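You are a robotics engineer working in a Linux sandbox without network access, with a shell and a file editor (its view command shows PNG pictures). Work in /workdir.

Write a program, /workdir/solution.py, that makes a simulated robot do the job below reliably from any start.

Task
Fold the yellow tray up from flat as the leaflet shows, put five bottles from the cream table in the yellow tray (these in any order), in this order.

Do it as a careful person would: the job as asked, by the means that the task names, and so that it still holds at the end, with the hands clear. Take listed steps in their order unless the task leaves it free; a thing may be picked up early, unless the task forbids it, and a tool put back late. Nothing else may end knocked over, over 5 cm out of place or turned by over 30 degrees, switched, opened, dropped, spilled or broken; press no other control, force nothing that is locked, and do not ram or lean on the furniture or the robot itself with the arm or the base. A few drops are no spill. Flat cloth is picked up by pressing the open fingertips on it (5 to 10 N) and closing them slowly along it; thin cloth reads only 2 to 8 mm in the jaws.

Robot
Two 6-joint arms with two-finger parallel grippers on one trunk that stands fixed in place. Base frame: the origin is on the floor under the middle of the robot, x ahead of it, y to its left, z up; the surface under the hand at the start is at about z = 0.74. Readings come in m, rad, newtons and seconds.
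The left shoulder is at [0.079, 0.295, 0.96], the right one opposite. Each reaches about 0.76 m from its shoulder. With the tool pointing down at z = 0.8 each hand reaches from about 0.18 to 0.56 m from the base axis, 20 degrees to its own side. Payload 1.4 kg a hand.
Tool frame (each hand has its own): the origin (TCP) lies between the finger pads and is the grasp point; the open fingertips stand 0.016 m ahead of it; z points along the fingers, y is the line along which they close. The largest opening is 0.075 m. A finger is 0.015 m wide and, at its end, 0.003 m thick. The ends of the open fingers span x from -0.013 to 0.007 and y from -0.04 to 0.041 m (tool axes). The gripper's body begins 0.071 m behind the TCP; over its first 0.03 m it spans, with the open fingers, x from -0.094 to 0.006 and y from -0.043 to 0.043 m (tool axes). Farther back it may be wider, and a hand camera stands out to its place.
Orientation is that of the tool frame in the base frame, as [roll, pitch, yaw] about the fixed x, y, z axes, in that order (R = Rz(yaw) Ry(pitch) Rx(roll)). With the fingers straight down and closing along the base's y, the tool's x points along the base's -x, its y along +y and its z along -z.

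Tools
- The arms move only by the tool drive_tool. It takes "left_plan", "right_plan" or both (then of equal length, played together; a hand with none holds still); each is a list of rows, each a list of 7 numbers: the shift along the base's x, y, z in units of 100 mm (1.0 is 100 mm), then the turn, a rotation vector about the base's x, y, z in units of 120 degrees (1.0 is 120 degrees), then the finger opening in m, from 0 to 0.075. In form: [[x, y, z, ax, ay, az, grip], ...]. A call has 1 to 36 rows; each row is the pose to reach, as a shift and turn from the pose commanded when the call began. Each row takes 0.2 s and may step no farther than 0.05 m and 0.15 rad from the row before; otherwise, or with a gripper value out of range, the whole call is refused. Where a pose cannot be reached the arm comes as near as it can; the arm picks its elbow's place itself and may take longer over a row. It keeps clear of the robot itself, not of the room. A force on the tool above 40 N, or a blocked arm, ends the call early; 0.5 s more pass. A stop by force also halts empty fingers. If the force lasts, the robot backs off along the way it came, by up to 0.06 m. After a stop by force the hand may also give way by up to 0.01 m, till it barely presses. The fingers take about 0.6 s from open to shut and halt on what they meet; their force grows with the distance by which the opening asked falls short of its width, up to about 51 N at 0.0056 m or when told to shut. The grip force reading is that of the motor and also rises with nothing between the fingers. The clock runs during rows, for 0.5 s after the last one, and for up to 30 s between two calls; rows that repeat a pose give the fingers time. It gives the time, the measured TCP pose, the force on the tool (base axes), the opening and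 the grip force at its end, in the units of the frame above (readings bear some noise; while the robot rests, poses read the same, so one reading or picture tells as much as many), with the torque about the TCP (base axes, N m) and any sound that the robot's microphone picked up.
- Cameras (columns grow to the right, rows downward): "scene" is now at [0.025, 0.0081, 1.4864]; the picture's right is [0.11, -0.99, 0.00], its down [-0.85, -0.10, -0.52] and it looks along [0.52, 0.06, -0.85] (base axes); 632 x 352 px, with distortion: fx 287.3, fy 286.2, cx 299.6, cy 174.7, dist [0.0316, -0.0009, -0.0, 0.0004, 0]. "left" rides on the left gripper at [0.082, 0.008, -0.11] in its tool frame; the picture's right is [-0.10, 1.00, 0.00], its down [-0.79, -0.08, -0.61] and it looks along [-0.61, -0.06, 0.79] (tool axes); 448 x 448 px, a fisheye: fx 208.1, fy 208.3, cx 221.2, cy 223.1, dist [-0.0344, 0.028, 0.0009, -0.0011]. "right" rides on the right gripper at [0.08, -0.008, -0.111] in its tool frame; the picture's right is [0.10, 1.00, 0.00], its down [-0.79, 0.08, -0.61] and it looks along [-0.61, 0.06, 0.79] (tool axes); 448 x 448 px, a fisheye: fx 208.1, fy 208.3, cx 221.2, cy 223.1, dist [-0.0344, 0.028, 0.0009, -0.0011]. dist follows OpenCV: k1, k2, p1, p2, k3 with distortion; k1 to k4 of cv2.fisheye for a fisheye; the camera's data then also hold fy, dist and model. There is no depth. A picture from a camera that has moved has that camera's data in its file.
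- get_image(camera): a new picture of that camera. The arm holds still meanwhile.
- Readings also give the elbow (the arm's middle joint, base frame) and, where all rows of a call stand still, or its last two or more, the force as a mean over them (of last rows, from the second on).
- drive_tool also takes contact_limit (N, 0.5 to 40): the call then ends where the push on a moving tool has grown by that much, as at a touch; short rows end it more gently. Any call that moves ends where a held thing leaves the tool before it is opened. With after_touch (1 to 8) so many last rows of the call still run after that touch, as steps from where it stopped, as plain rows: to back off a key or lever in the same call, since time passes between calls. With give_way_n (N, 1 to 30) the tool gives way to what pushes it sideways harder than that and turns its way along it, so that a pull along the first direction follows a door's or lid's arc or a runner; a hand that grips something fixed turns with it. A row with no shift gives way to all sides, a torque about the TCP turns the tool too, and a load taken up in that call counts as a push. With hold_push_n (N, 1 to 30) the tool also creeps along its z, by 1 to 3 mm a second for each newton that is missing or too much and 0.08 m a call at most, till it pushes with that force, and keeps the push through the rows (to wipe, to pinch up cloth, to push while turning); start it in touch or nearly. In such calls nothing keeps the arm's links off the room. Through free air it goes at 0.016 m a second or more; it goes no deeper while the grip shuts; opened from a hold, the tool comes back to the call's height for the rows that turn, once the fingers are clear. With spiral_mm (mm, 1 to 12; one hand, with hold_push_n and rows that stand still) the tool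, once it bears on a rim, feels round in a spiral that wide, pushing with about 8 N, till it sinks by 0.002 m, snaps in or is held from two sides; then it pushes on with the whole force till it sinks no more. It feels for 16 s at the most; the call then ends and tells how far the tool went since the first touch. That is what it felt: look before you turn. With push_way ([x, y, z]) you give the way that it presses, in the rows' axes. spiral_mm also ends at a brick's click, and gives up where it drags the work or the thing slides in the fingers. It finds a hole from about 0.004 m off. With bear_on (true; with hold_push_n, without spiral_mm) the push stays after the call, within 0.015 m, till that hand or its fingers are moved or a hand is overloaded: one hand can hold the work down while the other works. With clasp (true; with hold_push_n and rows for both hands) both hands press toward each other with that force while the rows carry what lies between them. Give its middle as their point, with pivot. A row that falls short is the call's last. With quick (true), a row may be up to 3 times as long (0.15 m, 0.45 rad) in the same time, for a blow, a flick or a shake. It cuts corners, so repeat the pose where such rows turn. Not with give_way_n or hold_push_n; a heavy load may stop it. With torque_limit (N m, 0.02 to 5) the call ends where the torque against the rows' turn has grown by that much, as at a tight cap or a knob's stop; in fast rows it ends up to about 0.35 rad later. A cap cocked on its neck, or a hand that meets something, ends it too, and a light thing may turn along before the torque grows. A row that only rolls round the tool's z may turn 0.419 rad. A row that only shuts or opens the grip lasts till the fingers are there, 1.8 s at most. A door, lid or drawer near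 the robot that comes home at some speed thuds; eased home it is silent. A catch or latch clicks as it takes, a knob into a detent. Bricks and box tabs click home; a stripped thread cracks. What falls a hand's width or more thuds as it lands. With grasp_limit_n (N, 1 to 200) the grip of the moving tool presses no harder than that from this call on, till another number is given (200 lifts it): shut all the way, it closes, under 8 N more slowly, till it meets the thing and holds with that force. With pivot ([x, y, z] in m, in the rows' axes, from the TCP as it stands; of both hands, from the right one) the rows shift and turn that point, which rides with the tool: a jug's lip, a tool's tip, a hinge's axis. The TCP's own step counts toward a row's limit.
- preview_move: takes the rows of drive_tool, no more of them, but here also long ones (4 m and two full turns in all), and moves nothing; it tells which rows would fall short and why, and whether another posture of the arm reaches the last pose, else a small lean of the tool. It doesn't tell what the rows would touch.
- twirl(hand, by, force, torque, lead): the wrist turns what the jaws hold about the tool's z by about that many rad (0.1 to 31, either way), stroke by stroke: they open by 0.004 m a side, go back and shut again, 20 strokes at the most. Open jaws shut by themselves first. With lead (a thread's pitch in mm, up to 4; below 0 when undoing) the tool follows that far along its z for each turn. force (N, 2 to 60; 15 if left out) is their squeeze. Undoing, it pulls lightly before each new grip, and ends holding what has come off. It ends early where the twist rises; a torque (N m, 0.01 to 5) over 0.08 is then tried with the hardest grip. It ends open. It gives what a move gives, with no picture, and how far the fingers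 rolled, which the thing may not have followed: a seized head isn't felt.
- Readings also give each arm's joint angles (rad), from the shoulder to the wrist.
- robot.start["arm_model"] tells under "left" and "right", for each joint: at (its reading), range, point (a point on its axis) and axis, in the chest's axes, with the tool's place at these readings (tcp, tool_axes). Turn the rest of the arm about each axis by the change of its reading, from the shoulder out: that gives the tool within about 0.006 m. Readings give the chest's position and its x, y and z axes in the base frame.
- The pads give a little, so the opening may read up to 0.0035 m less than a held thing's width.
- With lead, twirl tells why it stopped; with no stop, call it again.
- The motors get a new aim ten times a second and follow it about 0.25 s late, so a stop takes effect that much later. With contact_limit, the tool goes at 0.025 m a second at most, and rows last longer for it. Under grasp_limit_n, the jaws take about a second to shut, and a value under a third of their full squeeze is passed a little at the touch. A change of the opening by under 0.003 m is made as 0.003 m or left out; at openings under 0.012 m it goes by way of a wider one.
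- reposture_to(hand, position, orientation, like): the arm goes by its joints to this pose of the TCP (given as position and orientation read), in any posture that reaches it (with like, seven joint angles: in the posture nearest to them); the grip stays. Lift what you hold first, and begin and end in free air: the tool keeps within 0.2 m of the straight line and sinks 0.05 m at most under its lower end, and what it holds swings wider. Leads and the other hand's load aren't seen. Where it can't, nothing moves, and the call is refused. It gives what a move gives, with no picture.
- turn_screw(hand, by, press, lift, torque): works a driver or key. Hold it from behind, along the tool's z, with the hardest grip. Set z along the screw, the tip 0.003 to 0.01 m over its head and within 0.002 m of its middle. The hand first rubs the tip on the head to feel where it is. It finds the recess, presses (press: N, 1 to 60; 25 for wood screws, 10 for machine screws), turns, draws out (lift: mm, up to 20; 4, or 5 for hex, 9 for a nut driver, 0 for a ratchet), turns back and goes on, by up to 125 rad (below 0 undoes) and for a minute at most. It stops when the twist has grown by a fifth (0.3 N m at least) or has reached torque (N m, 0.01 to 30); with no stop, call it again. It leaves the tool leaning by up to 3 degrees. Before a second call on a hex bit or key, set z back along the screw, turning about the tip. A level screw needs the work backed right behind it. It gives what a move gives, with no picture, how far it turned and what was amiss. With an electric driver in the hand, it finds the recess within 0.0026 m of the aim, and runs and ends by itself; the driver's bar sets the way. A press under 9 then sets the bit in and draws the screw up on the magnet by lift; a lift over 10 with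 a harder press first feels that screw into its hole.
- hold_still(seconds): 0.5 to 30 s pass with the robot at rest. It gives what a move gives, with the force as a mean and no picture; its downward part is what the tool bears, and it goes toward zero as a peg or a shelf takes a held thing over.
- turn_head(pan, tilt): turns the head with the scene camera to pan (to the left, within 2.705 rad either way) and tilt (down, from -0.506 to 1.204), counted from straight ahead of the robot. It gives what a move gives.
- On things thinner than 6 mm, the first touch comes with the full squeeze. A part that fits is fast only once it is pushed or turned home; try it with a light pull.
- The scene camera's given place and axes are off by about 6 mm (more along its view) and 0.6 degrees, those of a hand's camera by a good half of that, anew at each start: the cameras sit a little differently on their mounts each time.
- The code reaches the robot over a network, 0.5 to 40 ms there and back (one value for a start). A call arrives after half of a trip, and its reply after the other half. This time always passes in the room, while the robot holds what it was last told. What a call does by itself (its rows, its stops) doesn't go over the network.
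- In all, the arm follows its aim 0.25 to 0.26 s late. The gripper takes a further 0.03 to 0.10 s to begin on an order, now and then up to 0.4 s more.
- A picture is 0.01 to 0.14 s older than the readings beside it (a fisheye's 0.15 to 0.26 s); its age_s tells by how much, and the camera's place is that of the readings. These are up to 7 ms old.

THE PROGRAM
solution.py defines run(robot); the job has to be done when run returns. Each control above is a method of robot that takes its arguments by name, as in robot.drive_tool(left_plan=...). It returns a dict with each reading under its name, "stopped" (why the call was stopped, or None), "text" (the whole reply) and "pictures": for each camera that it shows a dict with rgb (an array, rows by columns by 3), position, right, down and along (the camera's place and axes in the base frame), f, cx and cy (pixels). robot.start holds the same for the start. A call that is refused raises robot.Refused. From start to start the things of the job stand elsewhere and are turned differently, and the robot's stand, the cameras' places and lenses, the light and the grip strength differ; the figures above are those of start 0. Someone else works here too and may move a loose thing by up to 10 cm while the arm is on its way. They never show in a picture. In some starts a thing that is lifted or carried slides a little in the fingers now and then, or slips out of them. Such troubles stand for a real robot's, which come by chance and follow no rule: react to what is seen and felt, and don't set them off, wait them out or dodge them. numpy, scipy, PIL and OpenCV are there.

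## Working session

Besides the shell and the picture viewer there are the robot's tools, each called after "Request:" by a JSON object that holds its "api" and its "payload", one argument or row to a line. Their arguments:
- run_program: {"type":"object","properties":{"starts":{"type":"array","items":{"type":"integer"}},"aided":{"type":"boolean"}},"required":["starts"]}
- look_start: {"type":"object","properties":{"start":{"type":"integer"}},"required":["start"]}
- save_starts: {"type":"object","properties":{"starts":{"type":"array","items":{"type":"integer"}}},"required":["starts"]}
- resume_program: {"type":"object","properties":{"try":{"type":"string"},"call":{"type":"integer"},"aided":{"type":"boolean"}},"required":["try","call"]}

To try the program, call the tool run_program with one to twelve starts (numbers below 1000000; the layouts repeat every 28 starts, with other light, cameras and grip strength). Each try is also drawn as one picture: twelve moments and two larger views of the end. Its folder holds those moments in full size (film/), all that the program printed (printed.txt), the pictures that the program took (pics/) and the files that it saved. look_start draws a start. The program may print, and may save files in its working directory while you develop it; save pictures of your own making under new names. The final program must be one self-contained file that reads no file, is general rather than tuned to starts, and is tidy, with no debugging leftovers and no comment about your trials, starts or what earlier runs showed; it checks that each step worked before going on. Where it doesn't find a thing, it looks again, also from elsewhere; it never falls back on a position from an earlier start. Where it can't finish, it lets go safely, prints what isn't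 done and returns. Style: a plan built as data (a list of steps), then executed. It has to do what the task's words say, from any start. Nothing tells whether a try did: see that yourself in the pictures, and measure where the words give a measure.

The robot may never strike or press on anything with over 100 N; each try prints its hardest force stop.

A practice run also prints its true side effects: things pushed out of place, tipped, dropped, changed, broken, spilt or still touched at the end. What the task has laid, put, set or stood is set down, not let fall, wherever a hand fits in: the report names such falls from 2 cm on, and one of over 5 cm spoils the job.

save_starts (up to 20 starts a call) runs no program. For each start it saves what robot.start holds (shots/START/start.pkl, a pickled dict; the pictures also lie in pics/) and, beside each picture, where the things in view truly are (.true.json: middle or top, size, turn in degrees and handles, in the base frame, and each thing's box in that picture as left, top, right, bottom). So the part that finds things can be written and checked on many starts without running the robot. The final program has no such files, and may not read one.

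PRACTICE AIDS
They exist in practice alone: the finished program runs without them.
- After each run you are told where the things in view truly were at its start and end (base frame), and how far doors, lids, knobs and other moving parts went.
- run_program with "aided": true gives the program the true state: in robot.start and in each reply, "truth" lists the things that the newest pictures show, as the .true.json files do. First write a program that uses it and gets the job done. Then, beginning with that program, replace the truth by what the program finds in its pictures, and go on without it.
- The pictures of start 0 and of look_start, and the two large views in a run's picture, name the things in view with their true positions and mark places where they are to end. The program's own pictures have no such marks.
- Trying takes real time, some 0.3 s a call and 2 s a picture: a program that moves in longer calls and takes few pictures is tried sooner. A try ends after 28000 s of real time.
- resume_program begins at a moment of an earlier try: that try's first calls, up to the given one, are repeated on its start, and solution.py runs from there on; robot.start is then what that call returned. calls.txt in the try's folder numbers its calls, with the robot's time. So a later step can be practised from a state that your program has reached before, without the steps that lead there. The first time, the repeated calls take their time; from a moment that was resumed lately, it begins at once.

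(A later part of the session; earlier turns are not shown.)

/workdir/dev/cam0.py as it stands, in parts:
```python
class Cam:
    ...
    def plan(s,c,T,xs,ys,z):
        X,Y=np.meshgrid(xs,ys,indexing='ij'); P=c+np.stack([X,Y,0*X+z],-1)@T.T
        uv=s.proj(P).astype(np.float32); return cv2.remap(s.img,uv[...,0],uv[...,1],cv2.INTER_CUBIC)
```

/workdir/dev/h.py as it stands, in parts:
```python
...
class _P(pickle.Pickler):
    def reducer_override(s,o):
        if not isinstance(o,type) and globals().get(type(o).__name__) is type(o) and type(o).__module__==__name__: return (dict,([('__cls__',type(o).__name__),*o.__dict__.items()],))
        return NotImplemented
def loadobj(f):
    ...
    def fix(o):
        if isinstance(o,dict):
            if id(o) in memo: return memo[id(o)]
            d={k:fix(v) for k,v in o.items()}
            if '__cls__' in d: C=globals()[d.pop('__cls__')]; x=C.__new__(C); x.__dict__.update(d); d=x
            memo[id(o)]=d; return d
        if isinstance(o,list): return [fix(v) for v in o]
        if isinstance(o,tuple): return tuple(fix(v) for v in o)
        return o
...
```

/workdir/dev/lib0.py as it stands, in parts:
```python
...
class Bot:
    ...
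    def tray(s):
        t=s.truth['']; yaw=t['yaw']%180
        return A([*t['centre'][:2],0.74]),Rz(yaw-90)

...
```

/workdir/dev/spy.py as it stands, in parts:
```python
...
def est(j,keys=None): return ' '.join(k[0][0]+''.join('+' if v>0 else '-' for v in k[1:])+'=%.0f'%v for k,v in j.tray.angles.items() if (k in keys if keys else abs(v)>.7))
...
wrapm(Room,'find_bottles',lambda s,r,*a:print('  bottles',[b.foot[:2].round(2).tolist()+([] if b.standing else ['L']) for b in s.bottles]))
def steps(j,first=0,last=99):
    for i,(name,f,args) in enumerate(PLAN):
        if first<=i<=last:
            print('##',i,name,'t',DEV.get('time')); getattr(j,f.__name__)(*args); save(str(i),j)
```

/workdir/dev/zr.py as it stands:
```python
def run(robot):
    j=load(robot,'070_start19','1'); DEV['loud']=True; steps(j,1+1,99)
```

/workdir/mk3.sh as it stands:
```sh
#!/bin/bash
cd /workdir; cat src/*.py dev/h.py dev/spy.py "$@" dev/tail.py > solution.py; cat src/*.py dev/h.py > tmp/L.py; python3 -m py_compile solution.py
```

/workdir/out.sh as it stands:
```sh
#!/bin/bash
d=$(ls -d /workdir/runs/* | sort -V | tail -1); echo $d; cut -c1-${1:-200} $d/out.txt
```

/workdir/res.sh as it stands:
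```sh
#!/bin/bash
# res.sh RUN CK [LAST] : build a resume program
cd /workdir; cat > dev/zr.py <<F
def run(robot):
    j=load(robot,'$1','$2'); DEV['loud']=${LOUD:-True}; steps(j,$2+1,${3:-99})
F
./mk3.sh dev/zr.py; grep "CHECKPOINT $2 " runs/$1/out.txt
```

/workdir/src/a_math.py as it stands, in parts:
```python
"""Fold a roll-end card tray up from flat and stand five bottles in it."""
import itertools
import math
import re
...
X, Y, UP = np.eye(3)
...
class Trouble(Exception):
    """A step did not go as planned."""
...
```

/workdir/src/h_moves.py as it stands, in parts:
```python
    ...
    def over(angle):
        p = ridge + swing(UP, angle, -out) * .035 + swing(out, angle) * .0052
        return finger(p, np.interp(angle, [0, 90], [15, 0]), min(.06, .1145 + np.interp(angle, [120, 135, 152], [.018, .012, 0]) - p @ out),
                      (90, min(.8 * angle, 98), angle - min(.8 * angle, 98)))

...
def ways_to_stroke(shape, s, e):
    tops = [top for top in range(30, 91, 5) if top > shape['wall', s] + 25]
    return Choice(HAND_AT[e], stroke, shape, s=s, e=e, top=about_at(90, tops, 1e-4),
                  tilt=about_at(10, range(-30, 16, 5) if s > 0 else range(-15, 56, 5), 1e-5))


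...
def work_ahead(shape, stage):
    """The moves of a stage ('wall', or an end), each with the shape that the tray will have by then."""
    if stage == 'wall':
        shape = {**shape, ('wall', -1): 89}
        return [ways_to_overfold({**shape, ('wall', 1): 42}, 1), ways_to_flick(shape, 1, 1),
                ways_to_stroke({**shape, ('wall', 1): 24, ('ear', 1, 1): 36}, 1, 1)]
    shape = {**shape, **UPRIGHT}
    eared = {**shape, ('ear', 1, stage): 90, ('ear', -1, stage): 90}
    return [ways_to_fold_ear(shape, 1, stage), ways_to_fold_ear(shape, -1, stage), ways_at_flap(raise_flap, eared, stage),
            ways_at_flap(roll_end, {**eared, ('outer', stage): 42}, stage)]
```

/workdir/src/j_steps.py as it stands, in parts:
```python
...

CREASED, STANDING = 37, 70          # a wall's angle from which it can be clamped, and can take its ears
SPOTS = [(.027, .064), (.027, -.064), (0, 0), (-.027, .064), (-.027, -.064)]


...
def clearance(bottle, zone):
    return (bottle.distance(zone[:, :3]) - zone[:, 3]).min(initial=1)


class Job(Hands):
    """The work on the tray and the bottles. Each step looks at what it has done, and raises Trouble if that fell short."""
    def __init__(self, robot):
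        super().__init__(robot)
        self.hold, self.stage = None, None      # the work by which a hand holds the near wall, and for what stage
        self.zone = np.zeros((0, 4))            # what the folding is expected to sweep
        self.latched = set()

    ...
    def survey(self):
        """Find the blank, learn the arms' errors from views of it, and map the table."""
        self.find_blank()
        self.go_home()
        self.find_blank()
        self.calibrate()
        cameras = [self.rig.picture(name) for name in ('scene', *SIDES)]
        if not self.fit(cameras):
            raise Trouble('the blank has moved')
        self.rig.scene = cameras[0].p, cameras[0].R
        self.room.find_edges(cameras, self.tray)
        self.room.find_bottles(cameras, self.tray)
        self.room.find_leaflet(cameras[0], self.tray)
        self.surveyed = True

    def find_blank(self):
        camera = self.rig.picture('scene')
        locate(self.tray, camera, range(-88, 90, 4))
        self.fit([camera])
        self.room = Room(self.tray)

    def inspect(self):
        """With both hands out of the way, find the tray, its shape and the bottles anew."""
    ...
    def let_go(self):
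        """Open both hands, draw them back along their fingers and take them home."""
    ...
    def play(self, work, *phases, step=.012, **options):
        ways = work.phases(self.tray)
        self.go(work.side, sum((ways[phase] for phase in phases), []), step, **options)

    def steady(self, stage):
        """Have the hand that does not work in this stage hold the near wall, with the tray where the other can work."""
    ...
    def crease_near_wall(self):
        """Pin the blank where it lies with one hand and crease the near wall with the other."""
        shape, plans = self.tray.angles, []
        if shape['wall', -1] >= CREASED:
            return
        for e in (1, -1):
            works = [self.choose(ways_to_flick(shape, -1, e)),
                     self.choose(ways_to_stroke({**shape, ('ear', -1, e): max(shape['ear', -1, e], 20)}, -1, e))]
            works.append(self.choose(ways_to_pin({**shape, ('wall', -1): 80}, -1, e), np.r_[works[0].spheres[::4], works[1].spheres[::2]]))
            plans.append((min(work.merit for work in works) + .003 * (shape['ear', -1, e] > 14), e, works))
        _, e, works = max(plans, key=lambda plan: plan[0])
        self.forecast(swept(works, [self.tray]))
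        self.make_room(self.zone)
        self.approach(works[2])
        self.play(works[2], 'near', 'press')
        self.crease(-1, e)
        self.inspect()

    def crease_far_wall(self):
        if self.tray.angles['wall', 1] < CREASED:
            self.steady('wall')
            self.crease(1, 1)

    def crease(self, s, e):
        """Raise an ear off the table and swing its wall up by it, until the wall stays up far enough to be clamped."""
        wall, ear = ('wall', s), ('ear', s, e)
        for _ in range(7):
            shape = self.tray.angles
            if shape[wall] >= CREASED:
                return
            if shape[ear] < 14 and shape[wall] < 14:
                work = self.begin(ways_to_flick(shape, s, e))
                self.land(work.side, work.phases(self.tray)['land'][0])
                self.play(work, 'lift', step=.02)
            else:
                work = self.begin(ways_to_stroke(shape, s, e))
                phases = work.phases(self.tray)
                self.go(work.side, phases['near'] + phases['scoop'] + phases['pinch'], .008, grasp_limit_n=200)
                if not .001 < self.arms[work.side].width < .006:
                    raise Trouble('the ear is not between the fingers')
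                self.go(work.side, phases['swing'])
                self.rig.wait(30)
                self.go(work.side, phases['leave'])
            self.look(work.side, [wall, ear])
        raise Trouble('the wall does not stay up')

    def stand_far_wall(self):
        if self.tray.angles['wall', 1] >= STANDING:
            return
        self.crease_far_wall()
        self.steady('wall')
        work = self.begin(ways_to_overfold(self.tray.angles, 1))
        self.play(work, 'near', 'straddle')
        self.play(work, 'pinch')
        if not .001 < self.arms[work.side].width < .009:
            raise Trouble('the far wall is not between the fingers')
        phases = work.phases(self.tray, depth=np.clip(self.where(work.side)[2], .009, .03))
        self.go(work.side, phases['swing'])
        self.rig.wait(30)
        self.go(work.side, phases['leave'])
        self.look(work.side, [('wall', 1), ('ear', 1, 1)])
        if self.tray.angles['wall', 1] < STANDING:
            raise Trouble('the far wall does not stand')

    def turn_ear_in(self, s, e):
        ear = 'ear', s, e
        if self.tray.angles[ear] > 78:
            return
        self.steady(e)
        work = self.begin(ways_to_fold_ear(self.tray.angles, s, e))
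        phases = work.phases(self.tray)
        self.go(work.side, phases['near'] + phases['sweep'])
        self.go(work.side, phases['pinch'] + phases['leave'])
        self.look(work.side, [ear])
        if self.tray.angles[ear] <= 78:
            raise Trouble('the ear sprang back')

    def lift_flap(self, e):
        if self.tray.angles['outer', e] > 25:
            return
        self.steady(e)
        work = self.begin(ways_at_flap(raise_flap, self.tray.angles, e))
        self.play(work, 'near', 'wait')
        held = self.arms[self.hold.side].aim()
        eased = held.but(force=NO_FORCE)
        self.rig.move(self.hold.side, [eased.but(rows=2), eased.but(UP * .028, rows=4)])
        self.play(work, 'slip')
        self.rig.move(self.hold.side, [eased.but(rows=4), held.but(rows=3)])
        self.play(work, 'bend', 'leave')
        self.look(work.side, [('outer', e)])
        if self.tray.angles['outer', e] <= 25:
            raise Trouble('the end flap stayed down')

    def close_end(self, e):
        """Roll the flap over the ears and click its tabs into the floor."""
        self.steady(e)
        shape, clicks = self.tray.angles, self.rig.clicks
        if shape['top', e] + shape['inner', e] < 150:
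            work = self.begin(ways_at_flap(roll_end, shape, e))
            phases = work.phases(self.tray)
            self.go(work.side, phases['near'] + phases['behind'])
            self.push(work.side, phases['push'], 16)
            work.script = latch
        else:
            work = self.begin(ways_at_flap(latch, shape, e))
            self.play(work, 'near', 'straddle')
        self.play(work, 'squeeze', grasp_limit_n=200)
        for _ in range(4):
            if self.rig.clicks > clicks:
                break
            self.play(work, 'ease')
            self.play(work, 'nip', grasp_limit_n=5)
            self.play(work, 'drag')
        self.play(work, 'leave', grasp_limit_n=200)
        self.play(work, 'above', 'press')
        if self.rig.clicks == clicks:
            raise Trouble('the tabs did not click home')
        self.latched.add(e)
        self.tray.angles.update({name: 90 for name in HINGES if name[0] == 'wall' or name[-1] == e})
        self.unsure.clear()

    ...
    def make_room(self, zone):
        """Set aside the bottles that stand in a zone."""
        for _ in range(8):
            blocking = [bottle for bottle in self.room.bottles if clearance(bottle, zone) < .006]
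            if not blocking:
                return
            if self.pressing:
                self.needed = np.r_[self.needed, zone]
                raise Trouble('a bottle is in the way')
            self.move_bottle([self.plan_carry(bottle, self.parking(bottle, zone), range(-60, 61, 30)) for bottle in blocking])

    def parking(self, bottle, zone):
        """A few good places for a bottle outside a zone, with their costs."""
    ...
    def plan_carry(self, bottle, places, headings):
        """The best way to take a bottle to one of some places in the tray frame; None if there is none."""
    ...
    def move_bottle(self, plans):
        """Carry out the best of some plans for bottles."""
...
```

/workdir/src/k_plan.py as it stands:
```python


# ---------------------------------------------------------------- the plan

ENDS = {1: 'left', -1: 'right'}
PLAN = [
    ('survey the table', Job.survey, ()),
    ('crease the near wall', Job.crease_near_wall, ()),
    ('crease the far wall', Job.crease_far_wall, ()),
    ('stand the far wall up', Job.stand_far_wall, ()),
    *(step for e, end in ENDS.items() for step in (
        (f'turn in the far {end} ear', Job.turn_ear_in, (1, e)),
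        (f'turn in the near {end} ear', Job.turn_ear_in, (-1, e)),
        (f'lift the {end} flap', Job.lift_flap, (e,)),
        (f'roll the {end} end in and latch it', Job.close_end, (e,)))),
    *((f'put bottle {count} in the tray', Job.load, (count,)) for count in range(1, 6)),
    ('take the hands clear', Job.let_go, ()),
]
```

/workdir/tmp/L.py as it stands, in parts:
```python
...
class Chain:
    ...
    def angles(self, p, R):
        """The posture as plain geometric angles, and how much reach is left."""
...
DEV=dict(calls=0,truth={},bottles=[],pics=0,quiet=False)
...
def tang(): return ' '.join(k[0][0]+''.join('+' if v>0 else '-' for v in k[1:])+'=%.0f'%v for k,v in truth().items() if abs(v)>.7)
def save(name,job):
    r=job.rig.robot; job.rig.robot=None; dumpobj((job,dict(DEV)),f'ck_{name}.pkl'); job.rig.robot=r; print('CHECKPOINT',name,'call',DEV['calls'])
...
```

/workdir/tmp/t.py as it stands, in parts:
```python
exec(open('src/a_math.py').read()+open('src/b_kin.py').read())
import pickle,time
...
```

```bash
cd /workdir && python3 - <<'E'
p='src/j_steps.py'; s=open(p).read()
s=s.replace('''        """Set aside the bottles that stand in a zone."""
        for _ in range(8):
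            blocking = [bottle for bottle in self.room.bottles if clearance(bottle, zone) < .006]
            if not blocking:
                return
            if self.pressing:
                self.needed = np.r_[self.needed, zone]
                raise Trouble('a bottle is in the way')
            self.move_bottle([self.plan_carry(bottle, self.parking(bottle, zone), range(-60, 61, 30)) for bottle in blocking])
''','''        """Set aside the bottles that stand in a zone. If the tray has to be let go for that, the step starts over."""
        held = self.hold
        for _ in range(8):
            blocking = [bottle for bottle in self.room.bottles if clearance(bottle, zone) < .006]
            if not blocking:
                break
            if self.hold:
                self.zone = np.r_[self.zone, zone]
                self.inspect()
            else:
                self.move_bottle([self.plan_carry(bottle, self.parking(bottle, zone), range(-60, 61, 30)) for bottle in blocking])
        if held is not self.hold:
            raise Trouble('a bottle was in the way')
''')
s=s.replace('''        self.play(works[2], 'near', 'press')
''','''        self.play(works[2], 'near', 'press')
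        self.hold = works[2]
''')
s=s.replace("""        self.hold, self.stage = None, None      # the work by which a hand holds the near wall, and for what stage""","""        self.hold, self.stage = None, None      # the work by which a hand holds the tray, and for what stage""")
s=s.replace("if shape[ear] < 14 and shape[wall] < 14:","if shape[ear] < 11 and shape[wall] < 14:").replace("(shape['ear', -1, e] > 14)","(shape['ear', -1, e] > 11)")
s=s.replace("""        if self.tray.angles['wall', 1] >= STANDING:
            return
        self.crease_far_wall()
""","""        if self.tray.angles['wall', 1] >= STANDING or self.tray.angles['ear', 1, 1] > TURNED_IN:
            return
""")
s=s.replace("CREASED, STANDING = 37, 70          # a wall's angle from which it can be clamped, and can take its ears\n","CREASED, STANDING = 37, 70          # a wall's angle from which it can be clamped, and can take its ears\nTURNED_IN, LIFTED = 78, 25          # the angles from which an ear and an end flap are ready for rolling\n")
s=s.replace("if self.tray.angles[ear] > 78:","if self.tray.angles[ear] > TURNED_IN:").replace("if self.tray.angles[ear] <= 78:","if self.tray.angles[ear] <= TURNED_IN:")
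s=s.replace("['outer', e] > 25:","['outer', e] > LIFTED:").replace("['outer', e] <= 25:","['outer', e] <= LIFTED:")
s=s.replace('''into the floor."""
        self.steady(e)
''','''into the floor."""
        if e in self.latched:
            return
        self.steady(e)
''')
open(p,'w').write(s)
p='src/h_moves.py'; s=open(p).read()
s=s.replace("""                ways_to_stroke({**shape, ('wall', 1): 24, ('ear', 1, 1): 36}, 1, 1)]""","""                *(ways_to_stroke({**shape, ('wall', 1): wall, ('ear', 1, 1): ear}, 1, 1) for wall, ear in ((0, 16), (24, 36)))]""")
open(p,'w').write(s)
p='src/k_plan.py'; s=open(p).read()
s+='''TRIES = 4           # of each step


def run(robot):
    """Go through the plan. After a mishap, take stock and go through it again; steps that are done are passed over."""
    job, mishaps = Job(robot), [0] * len(PLAN)
    while max(mishaps) < TRIES:
        index = 0
        try:
            if job.surveyed:
                job.inspect()
            for index, (_, step, arguments) in enumerate(PLAN):
                step(job, *arguments)
            return
        except (Trouble, robot.Refused) as trouble:
            print(f'{PLAN[index][0]}: {trouble}')
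            mishaps[index] += 1
    with contextlib.suppress(Trouble, robot.Refused):
        job.let_go()
    print('Not done:', '; '.join(name for name, *_ in PLAN[index:]))
'''
open(p,'w').write(s)
p='src/a_math.py'; s=open(p).read()
s=s.replace("import itertools\n","import contextlib\nimport itertools\n"); open(p,'w').write(s)
p='src/j_steps.py'; s=open(p).read()
s=s.replace('''and map the table."""
        self.find_blank()''','''and map the table."""
        if self.surveyed:
            return
        self.find_blank()''')
open(p,'w').write(s)
p='dev/spy.py'; s=open(p).read()
i=s.index('def steps(')
s=s[:i]+'''_real_run=run
def steps(j,first=0,last=99,tries=None):
    mish=[0]*len(PLAN); again=False; DEV.setdefault('ck',0)
    while max(mish)<(tries or DEV.get('tries',TRIES)):
        i=0
        try:
            if again and j.surveyed: j.inspect()
            for i,(name,f,args) in enumerate(PLAN):
                if first<=i<=last:
                    c=DEV['calls']; buf=io.StringIO()
                    DEV['head']='## %d %s t=%s'%(i,name,DEV.get('time')); getattr(j,f.__name__)(*args)
                    if DEV['calls']>c: save(str(i),j)
            print('ALL DONE t',DEV.get('time'),'mishaps',sum(mish)); return
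        except (Trouble,j.rig.robot.Refused) as t:
            print('!! TROUBLE',i,'call',DEV['calls'],t,'|',est(j),'|',tang() if DEV['truth'] else ''); mish[i]+=1; again=True; first=0
    print('GAVE UP')
_print=print
def print(*a,**k):
    h=DEV.pop('head',None)
    if h: _print(h)
    _print(*a,**k)
'''
open(p,'w').write(s)
E
sed -i 's/steps(j,$2+1,${3:-99})/DEV["tries"]=${TRIES:-2}; steps(j,$2+1,${3:-99})/' res.sh; ./res.sh 070_start19 1
```

```text
CHECKPOINT 1 call 84
```

Request:
{"api": "resume_program", "payload": {
  "try": "070_start19",
  "call": 84,
  "aided": true
}}

```text
start 19: the program ran to its end; ended at 466 s after 31 calls; force stops 0; side effects: stall tray is still touched; stall tray back is still touched; picture: runs/072_start19/film.png
truly, at the start (base frame, m): yellow tray middle [0.431, 0.049, 0.741], turned 98.0 degrees; bottle middle [0.46, 0.326, 0.778], turned -20.0 degrees; yellow tray inside top [0.427, 0.049, 0.743], turned 98.0 degrees; bottle middle [0.596, 0.3, 0.778], turned 58.0 degrees; bottle middle [0.374, -0.218, 0.778], turned 150.0 degrees; bottle middle [0.341, 0.332, 0.778], turned -94.0 degrees; bottle middle [0.428, -0.296, 0.778], turned -58.0 degrees; yellow tray left back ear middle [0.359, -0.103, 0.741], turned to 0.0 degrees (shut 90.0, open 0.0); yellow tray right back ear middle [0.321, 0.176, 0.741], turned to 0.0 degrees (shut 90.0, open 0.0); yellow tray right wall top middle [0.408, 0.212, 0.741], turned to 0.0 degrees (shut 90.0, open 0.0); yellow tray right inner wall middle [0.405, 0.239, 0.741], turned to 0.0 degrees (shut 90.0, open 0.0); yellow tray right outer wall middle [0.412, 0.185, 0.741], turned to 0.0 degrees (shut 90.0, open 0.0); yellow tray back wall middle [0.338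, 0.036, 0.741], turned to 0.0 degrees (shut 90.0, open 0.0); yellow tray left outer wall middle [0.449, -0.087, 0.741], turned to 0.0 degrees (shut 90.0, open 0.0); yellow tray left wall top middle [0.453, -0.114, 0.741], turned to 0.0 degrees (shut 90.0, open 0.0); yellow tray left inner wall middle [0.457, -0.141, 0.741], turned to 0.0 degrees (shut 90.0, open 0.0)
truly, at the end (base frame, m): yellow tray middle [0.399, 0.054, 0.741], turned 96.0 degrees; bottle middle [0.323, -0.278, 0.778], turned 143.0 degrees; yellow tray inside top [0.395, 0.054, 0.743], turned 96.0 degrees; bottle middle [0.596, 0.3, 0.778], turned 58.0 degrees; bottle middle [0.341, 0.332, 0.778], turned -94.0 degrees; bottle middle [0.428, -0.296, 0.778], turned -58.0 degrees; bottle middle [0.46, 0.326, 0.778], turned -20.0 degrees; yellow tray back wall middle [0.329, 0.047, 0.766], turned to 86.7 degrees (shut 90.0, open 0.0); yellow tray left back ear middle [0.342, -0.093, 0.764], turned to 0.0 degrees (shut 90.0, open 0.0); yellow tray right front ear middle [0.455, 0.194, 0.771], turned to 37.1 degrees (shut 90.0, open 0.0); yellow tray left outer wall middle [0.412, -0.083, 0.742], turned to 0.2 degrees (shut 90.0, open 0.0); yellow tray left wall top middle [0.415, -0.11, 0.742], turned to -0.0 degrees (shut 90.0, open 0.0); yellow tray right outer wall middle [0.385, 0.191, 0.742], turned to 0.2 degrees (shut 90.0, open 0.0); yellow tray right wall top middle [0.383, 0.218, 0.742], turned to -0.0 degrees (shut 90.0, open 0.0); yellow tray right inner wall middle [0.38, 0.245, 0.742], turned to -0.0 degrees (shut 90.0, open 0.0); yellow tray right back ear middle [0.334, 0.183, 0.765], turned to 36.7 degrees (shut 90.0, open 0.0)
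truly, parts that move: yellow tray left back ear turns from 90 (shut) to 0 (open) degrees: 0 at the start, 0 to 0 on the way, 0 at the end; yellow tray right back ear turns from 90 (shut) to 0 (open) degrees: 0 at the start, 0 to 37.1 on the way, 36.7 at the end; yellow tray right wall top turns from 90 (shut) to 0 (open) degrees: 0 at the start, 0 to 0 on the way, -0 at the end; yellow tray right inner wall turns from 90 (shut) to 0 (open) degrees: 0 at the start, 0 to 0 on the way, -0 at the end; yellow tray right outer wall turns from 90 (shut) to 0 (open) degrees: 0 at the start, 0 to 0.2 on the way, 0.2 at the end; yellow tray back wall turns from 90 (shut) to 0 (open) degrees: 0 at the start, 0 to 89.9 on the way, 86.7 at the end; yellow tray left outer wall turns from 90 (shut) to 0 (open) degrees: 0 at the start, 0 to 0.3 on the way, 0.2 at the end; yellow tray left wall top turns from 90 (shut) to 0 (open) degrees: 0 at the start, 0 to 0 on the way, -0 at the end
```

```bash
cd /workdir && ./out.sh 220
```

```text
/workdir/runs/072_start19
## 2 crease the far wall t=324.1
  place (0.43 0.05 8) -> (0.39 0.06 6) merit -2
 > 84 right clamp {'u': -0.068, 'lean': 20, 'roll': 90} m7
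  fit 86 OK [[142, 128]] moved [-3.  -0.3] 0.1  | w-=49 e-+=37
   go 87 lag [-2.  -1.2 -0.8] f [  0.2   0.2 -12.3] w 0.068 w-=49 e-+=37
   go 88 lag [-9.7 -0.5 -1.3] f [  0.6  -0.4 -11.3] w 0.0028 w-=90 e-+=37
  fit 91 OK [[89, 88], [122, 119]] moved [9.  1.9] 0.1  | w+=1 w-=87 e-+=37
 > 91 left flick {'tilt': 8} m8
  fit 93 OK [[97, 97]] moved [-4.6  1.1] -0.0  | w+=1 w-=87 e-+=37
   go 94 lag [-0.8  1.1 -1.5] f [ 0.1  0.  -0.1] w 0.0732 w+=1 w-=87 e-+=37
  fit 95 OK [[100, 97]] moved [-1.2  1. ] 0.2  | w+=1 w-=87 e-+=37
  fit 97 OK [[99, 96]] moved [ 0.3 -0.6] 0.1  | w+=1 w-=87 e-+=37
  fit 99 OK [[99, 96]] moved [-0.8 -0.7] -0.3  | w+=1 w-=87 e-+=37
  landed [-0.8  0.9 -0.1]
   go 100 lag [-3.4  1.5 -0.5] f [ 0.3 -0.1  1.1] w 0.0732 w+=1 w-=86 e++=16 e-+=37
  fit 101 OK [[119, 113]] moved [ 1.4 -0.1] -0.6 w+=1 e++=16 | w+=1 w-=86 e++=16 e-+=37
 > 101 left stroke {'top': 55, 'tilt': 0.0} m7
  fit 103 OK [[133, 121]] moved [ 0.  -0.2] 0.1  | w+=1 w-=86 e++=16 e-+=37
   go 104 lag [0.7 1.  0.7] f [-0.  -0.2 -0.1] w 0.002 w-=86 e++=68 e-+=37
   go 105 lag [ 0.2  1.5 -1.1] f [ 0.7 -0.5 -3.9] w 0.002 w-=86 e++=68 e-+=37
   go 107 lag [1.  1.7 1. ] f [ 0.8 -1.1 -2.1] w 0.04 w-=86 e++=36 e-+=37
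  fit 108 OK [[143, 127]] moved [2.6 1.7] 0.4 w+=27 e++=36 | w-=86 e++=36 e-+=37
 > 108 left stroke {'top': 90, 'tilt': -15} m8
  fit 110 OK [[147, 121]] moved [-3.3 -1. ] -0.5  | w-=86 e++=36 e-+=37
   go 111 lag [-2.   0.6 -1.5] f [0.6 0.  1.2] w 0.002 w-=86 e++=68 e-+=37
   go 112 lag [-0.2  2.7 -3.7] f [-2.5  0.7 -0. ] w 0.002 w-=87 e++=67 e-+=37
   go 114 lag [-0.9  1.4 -0.6] f [-0.   0.   0.9] w 0.04 w-=87 e++=37 e-+=37
  fit 115 OK [[137, 117]] moved [-0.4  1.3] 0.9 w+=47 e++=38 | w-=87 e++=37 e-+=37
solution.py", line 1844, in save
    r=job.rig.robot; job.rig.robot=None; dumpobj((job,dict(DEV)),f'ck_{name}.pkl'); job.rig.robot=r; print('CHECKPOINT',name,'call',DEV['calls'])
                                         ~~~~~~~^^^^^^^^^^^^^^^^^^^^^^^^^^^^^^^^^^
  File "solution.py", line 1820, in dumpobj
    with open(f,'wb') as h: _P(h).dump(o)
                            ~~~~~~~~~~^^^
_pickle.PicklingError: Can't pickle <function clamp at 0x7fb3940cff60>: import of module '<run_path>' failed

During handling of the above exception, another exception occurred:

Traceback (most recent call last):
  File "solution.py", line 1916, in run
    try: _run(Spy(robot))
         ~~~~^^^^^^^^^^^^
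  File "solution.py", line 1911, in run
    j=load(robot,'070_start19','1'); DEV['loud']=True; DEV["tries"]=2; steps(j,1+1,99)
                                                                       ~~~~~^^^^^^^^^^
  File "solution.py", line 1902, in steps
    except (Trouble,j.rig.robot.Refused) as t:
                    ^^^^^^^^^^^^^^^^^^^
AttributeError: 'NoneType' object has no attribute 'Refused'

cpu 18 s
```

```bash
cd /workdir && python3 - <<'E'
p='dev/h.py'; s=open(p).read()
s=s.replace("""    def reducer_override(s,o):
""","""    def reducer_override(s,o):
        if type(o).__name__=='function' and o.__module__==__name__: return (dict,([('__fn__',o.__name__)],))
""")
s=s.replace("""            d={k:fix(v) for k,v in o.items()}
""","""            if '__fn__' in o: return globals()[o['__fn__']]
            d={k:fix(v) for k,v in o.items()}
""")
open(p,'w').write(s)
E
./res.sh 070_start19 1
```

```text
CHECKPOINT 1 call 84
```

Request:
{"api": "resume_program", "payload": {
  "try": "070_start19",
  "call": 84,
  "aided": true
}}

```text
start 19: the program ran to its end; ended at 956 s after 221 calls; force stops 0; side effects: none; picture: runs/073_start19/film.png
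truly, at the start (base frame, m): yellow tray middle [0.431, 0.049, 0.741], turned 98.0 degrees; bottle middle [0.46, 0.326, 0.778], turned -20.0 degrees; yellow tray inside top [0.427, 0.049, 0.743], turned 98.0 degrees; bottle middle [0.596, 0.3, 0.778], turned 58.0 degrees; bottle middle [0.374, -0.218, 0.778], turned 150.0 degrees; bottle middle [0.341, 0.332, 0.778], turned -94.0 degrees; bottle middle [0.428, -0.296, 0.778], turned -58.0 degrees; yellow tray left back ear middle [0.359, -0.103, 0.741], turned to 0.0 degrees (shut 90.0, open 0.0); yellow tray right back ear middle [0.321, 0.176, 0.741], turned to 0.0 degrees (shut 90.0, open 0.0); yellow tray right wall top middle [0.408, 0.212, 0.741], turned to 0.0 degrees (shut 90.0, open 0.0); yellow tray right inner wall middle [0.405, 0.239, 0.741], turned to 0.0 degrees (shut 90.0, open 0.0); yellow tray right outer wall middle [0.412, 0.185, 0.741], turned to 0.0 degrees (shut 90.0, open 0.0); yellow tray back wall middle [0.338, 0.036, 0.741], turned to 0.0 degrees (shut 90.0, open 0.0); yellow tray left outer wall middle [0.449, -0.087, 0.741], turned to 0.0 degrees (shut 90.0, open 0.0); yellow tray left wall top middle [0.453, -0.114, 0.741], turned to 0.0 degrees (shut 90.0, open 0.0); yellow tray left inner wall middle [0.457, -0.141, 0.741], turned to 0.0 degrees (shut 90.0, open 0.0)
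truly, at the end (base frame, m): yellow tray middle [0.421, 0.05, 0.741], turned 96.0 degrees; bottle middle [0.323, -0.278, 0.778], turned 143.0 degrees; yellow tray inside top [0.417, 0.049, 0.743], turned 96.0 degrees; bottle middle [0.439, 0.113, 0.781], turned -19.0 degrees; bottle middle [0.457, -0.015, 0.781], turned -55.0 degrees; bottle middle [0.418, 0.049, 0.781], turned 64.0 degrees; bottle middle [0.388, 0.112, 0.781], turned -98.0 degrees; yellow tray left wall top middle [0.432, -0.06, 0.79], turned to 81.4 degrees (shut 90.0, open 0.0); yellow tray left outer wall middle [0.433, -0.063, 0.766], turned to 89.5 degrees (shut 90.0, open 0.0); yellow tray left inner wall middle [0.432, -0.056, 0.767], turned to 97.6 degrees (shut 90.0, open 0.0); deer card middle [0.353, -0.452, 0.824], turned -90.0 degrees; yellow tray back wall middle [0.352, 0.043, 0.766], turned to 89.6 degrees (shut 90.0, open 0.0); yellow tray front wall middle [0.49, 0.057, 0.766], turned to 89.4 degrees (shut 90.0, open 0.0); fish card middle [0.415, -0.53, 0.824], turned -90.0 degrees; yellow tray right wall top middle [0.41, 0.159, 0.79], turned to 80.6 degrees (shut 90.0, open 0.0); yellow tray right inner wall middle [0.41, 0.156, 0.767], turned to 98.4 degrees (shut 90.0, open 0.0)
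truly, parts that move: yellow tray left back ear turns from 90 (shut) to 0 (open) degrees: 0 at the start, 0 to 132 on the way, 89.6 at the end; yellow tray right back ear turns from 90 (shut) to 0 (open) degrees: 0 at the start, 0 to 132.7 on the way, 89.6 at the end; yellow tray right wall top turns from 90 (shut) to 0 (open) degrees: 0 at the start, 0 to 99.2 on the way, 80.6 at the end; yellow tray right inner wall turns from 90 (shut) to 0 (open) degrees: 0 at the start, 0 to 110.1 on the way, 98.4 at the end; yellow tray right outer wall turns from 90 (shut) to 0 (open) degrees: 0 at the start, 0 to 90.9 on the way, 89.5 at the end; yellow tray back wall turns from 90 (shut) to 0 (open) degrees: 0 at the start, 0 to 91.6 on the way, 89.6 at the end; yellow tray left outer wall turns from 90 (shut) to 0 (open) degrees: 0 at the start, 0 to 90.6 on the way, 89.5 at the end; yellow tray left wall top turns from 90 (shut) to 0 (open) degrees: 0 at the start, 0 to 99.2 on the way, 81.4 at the end
```

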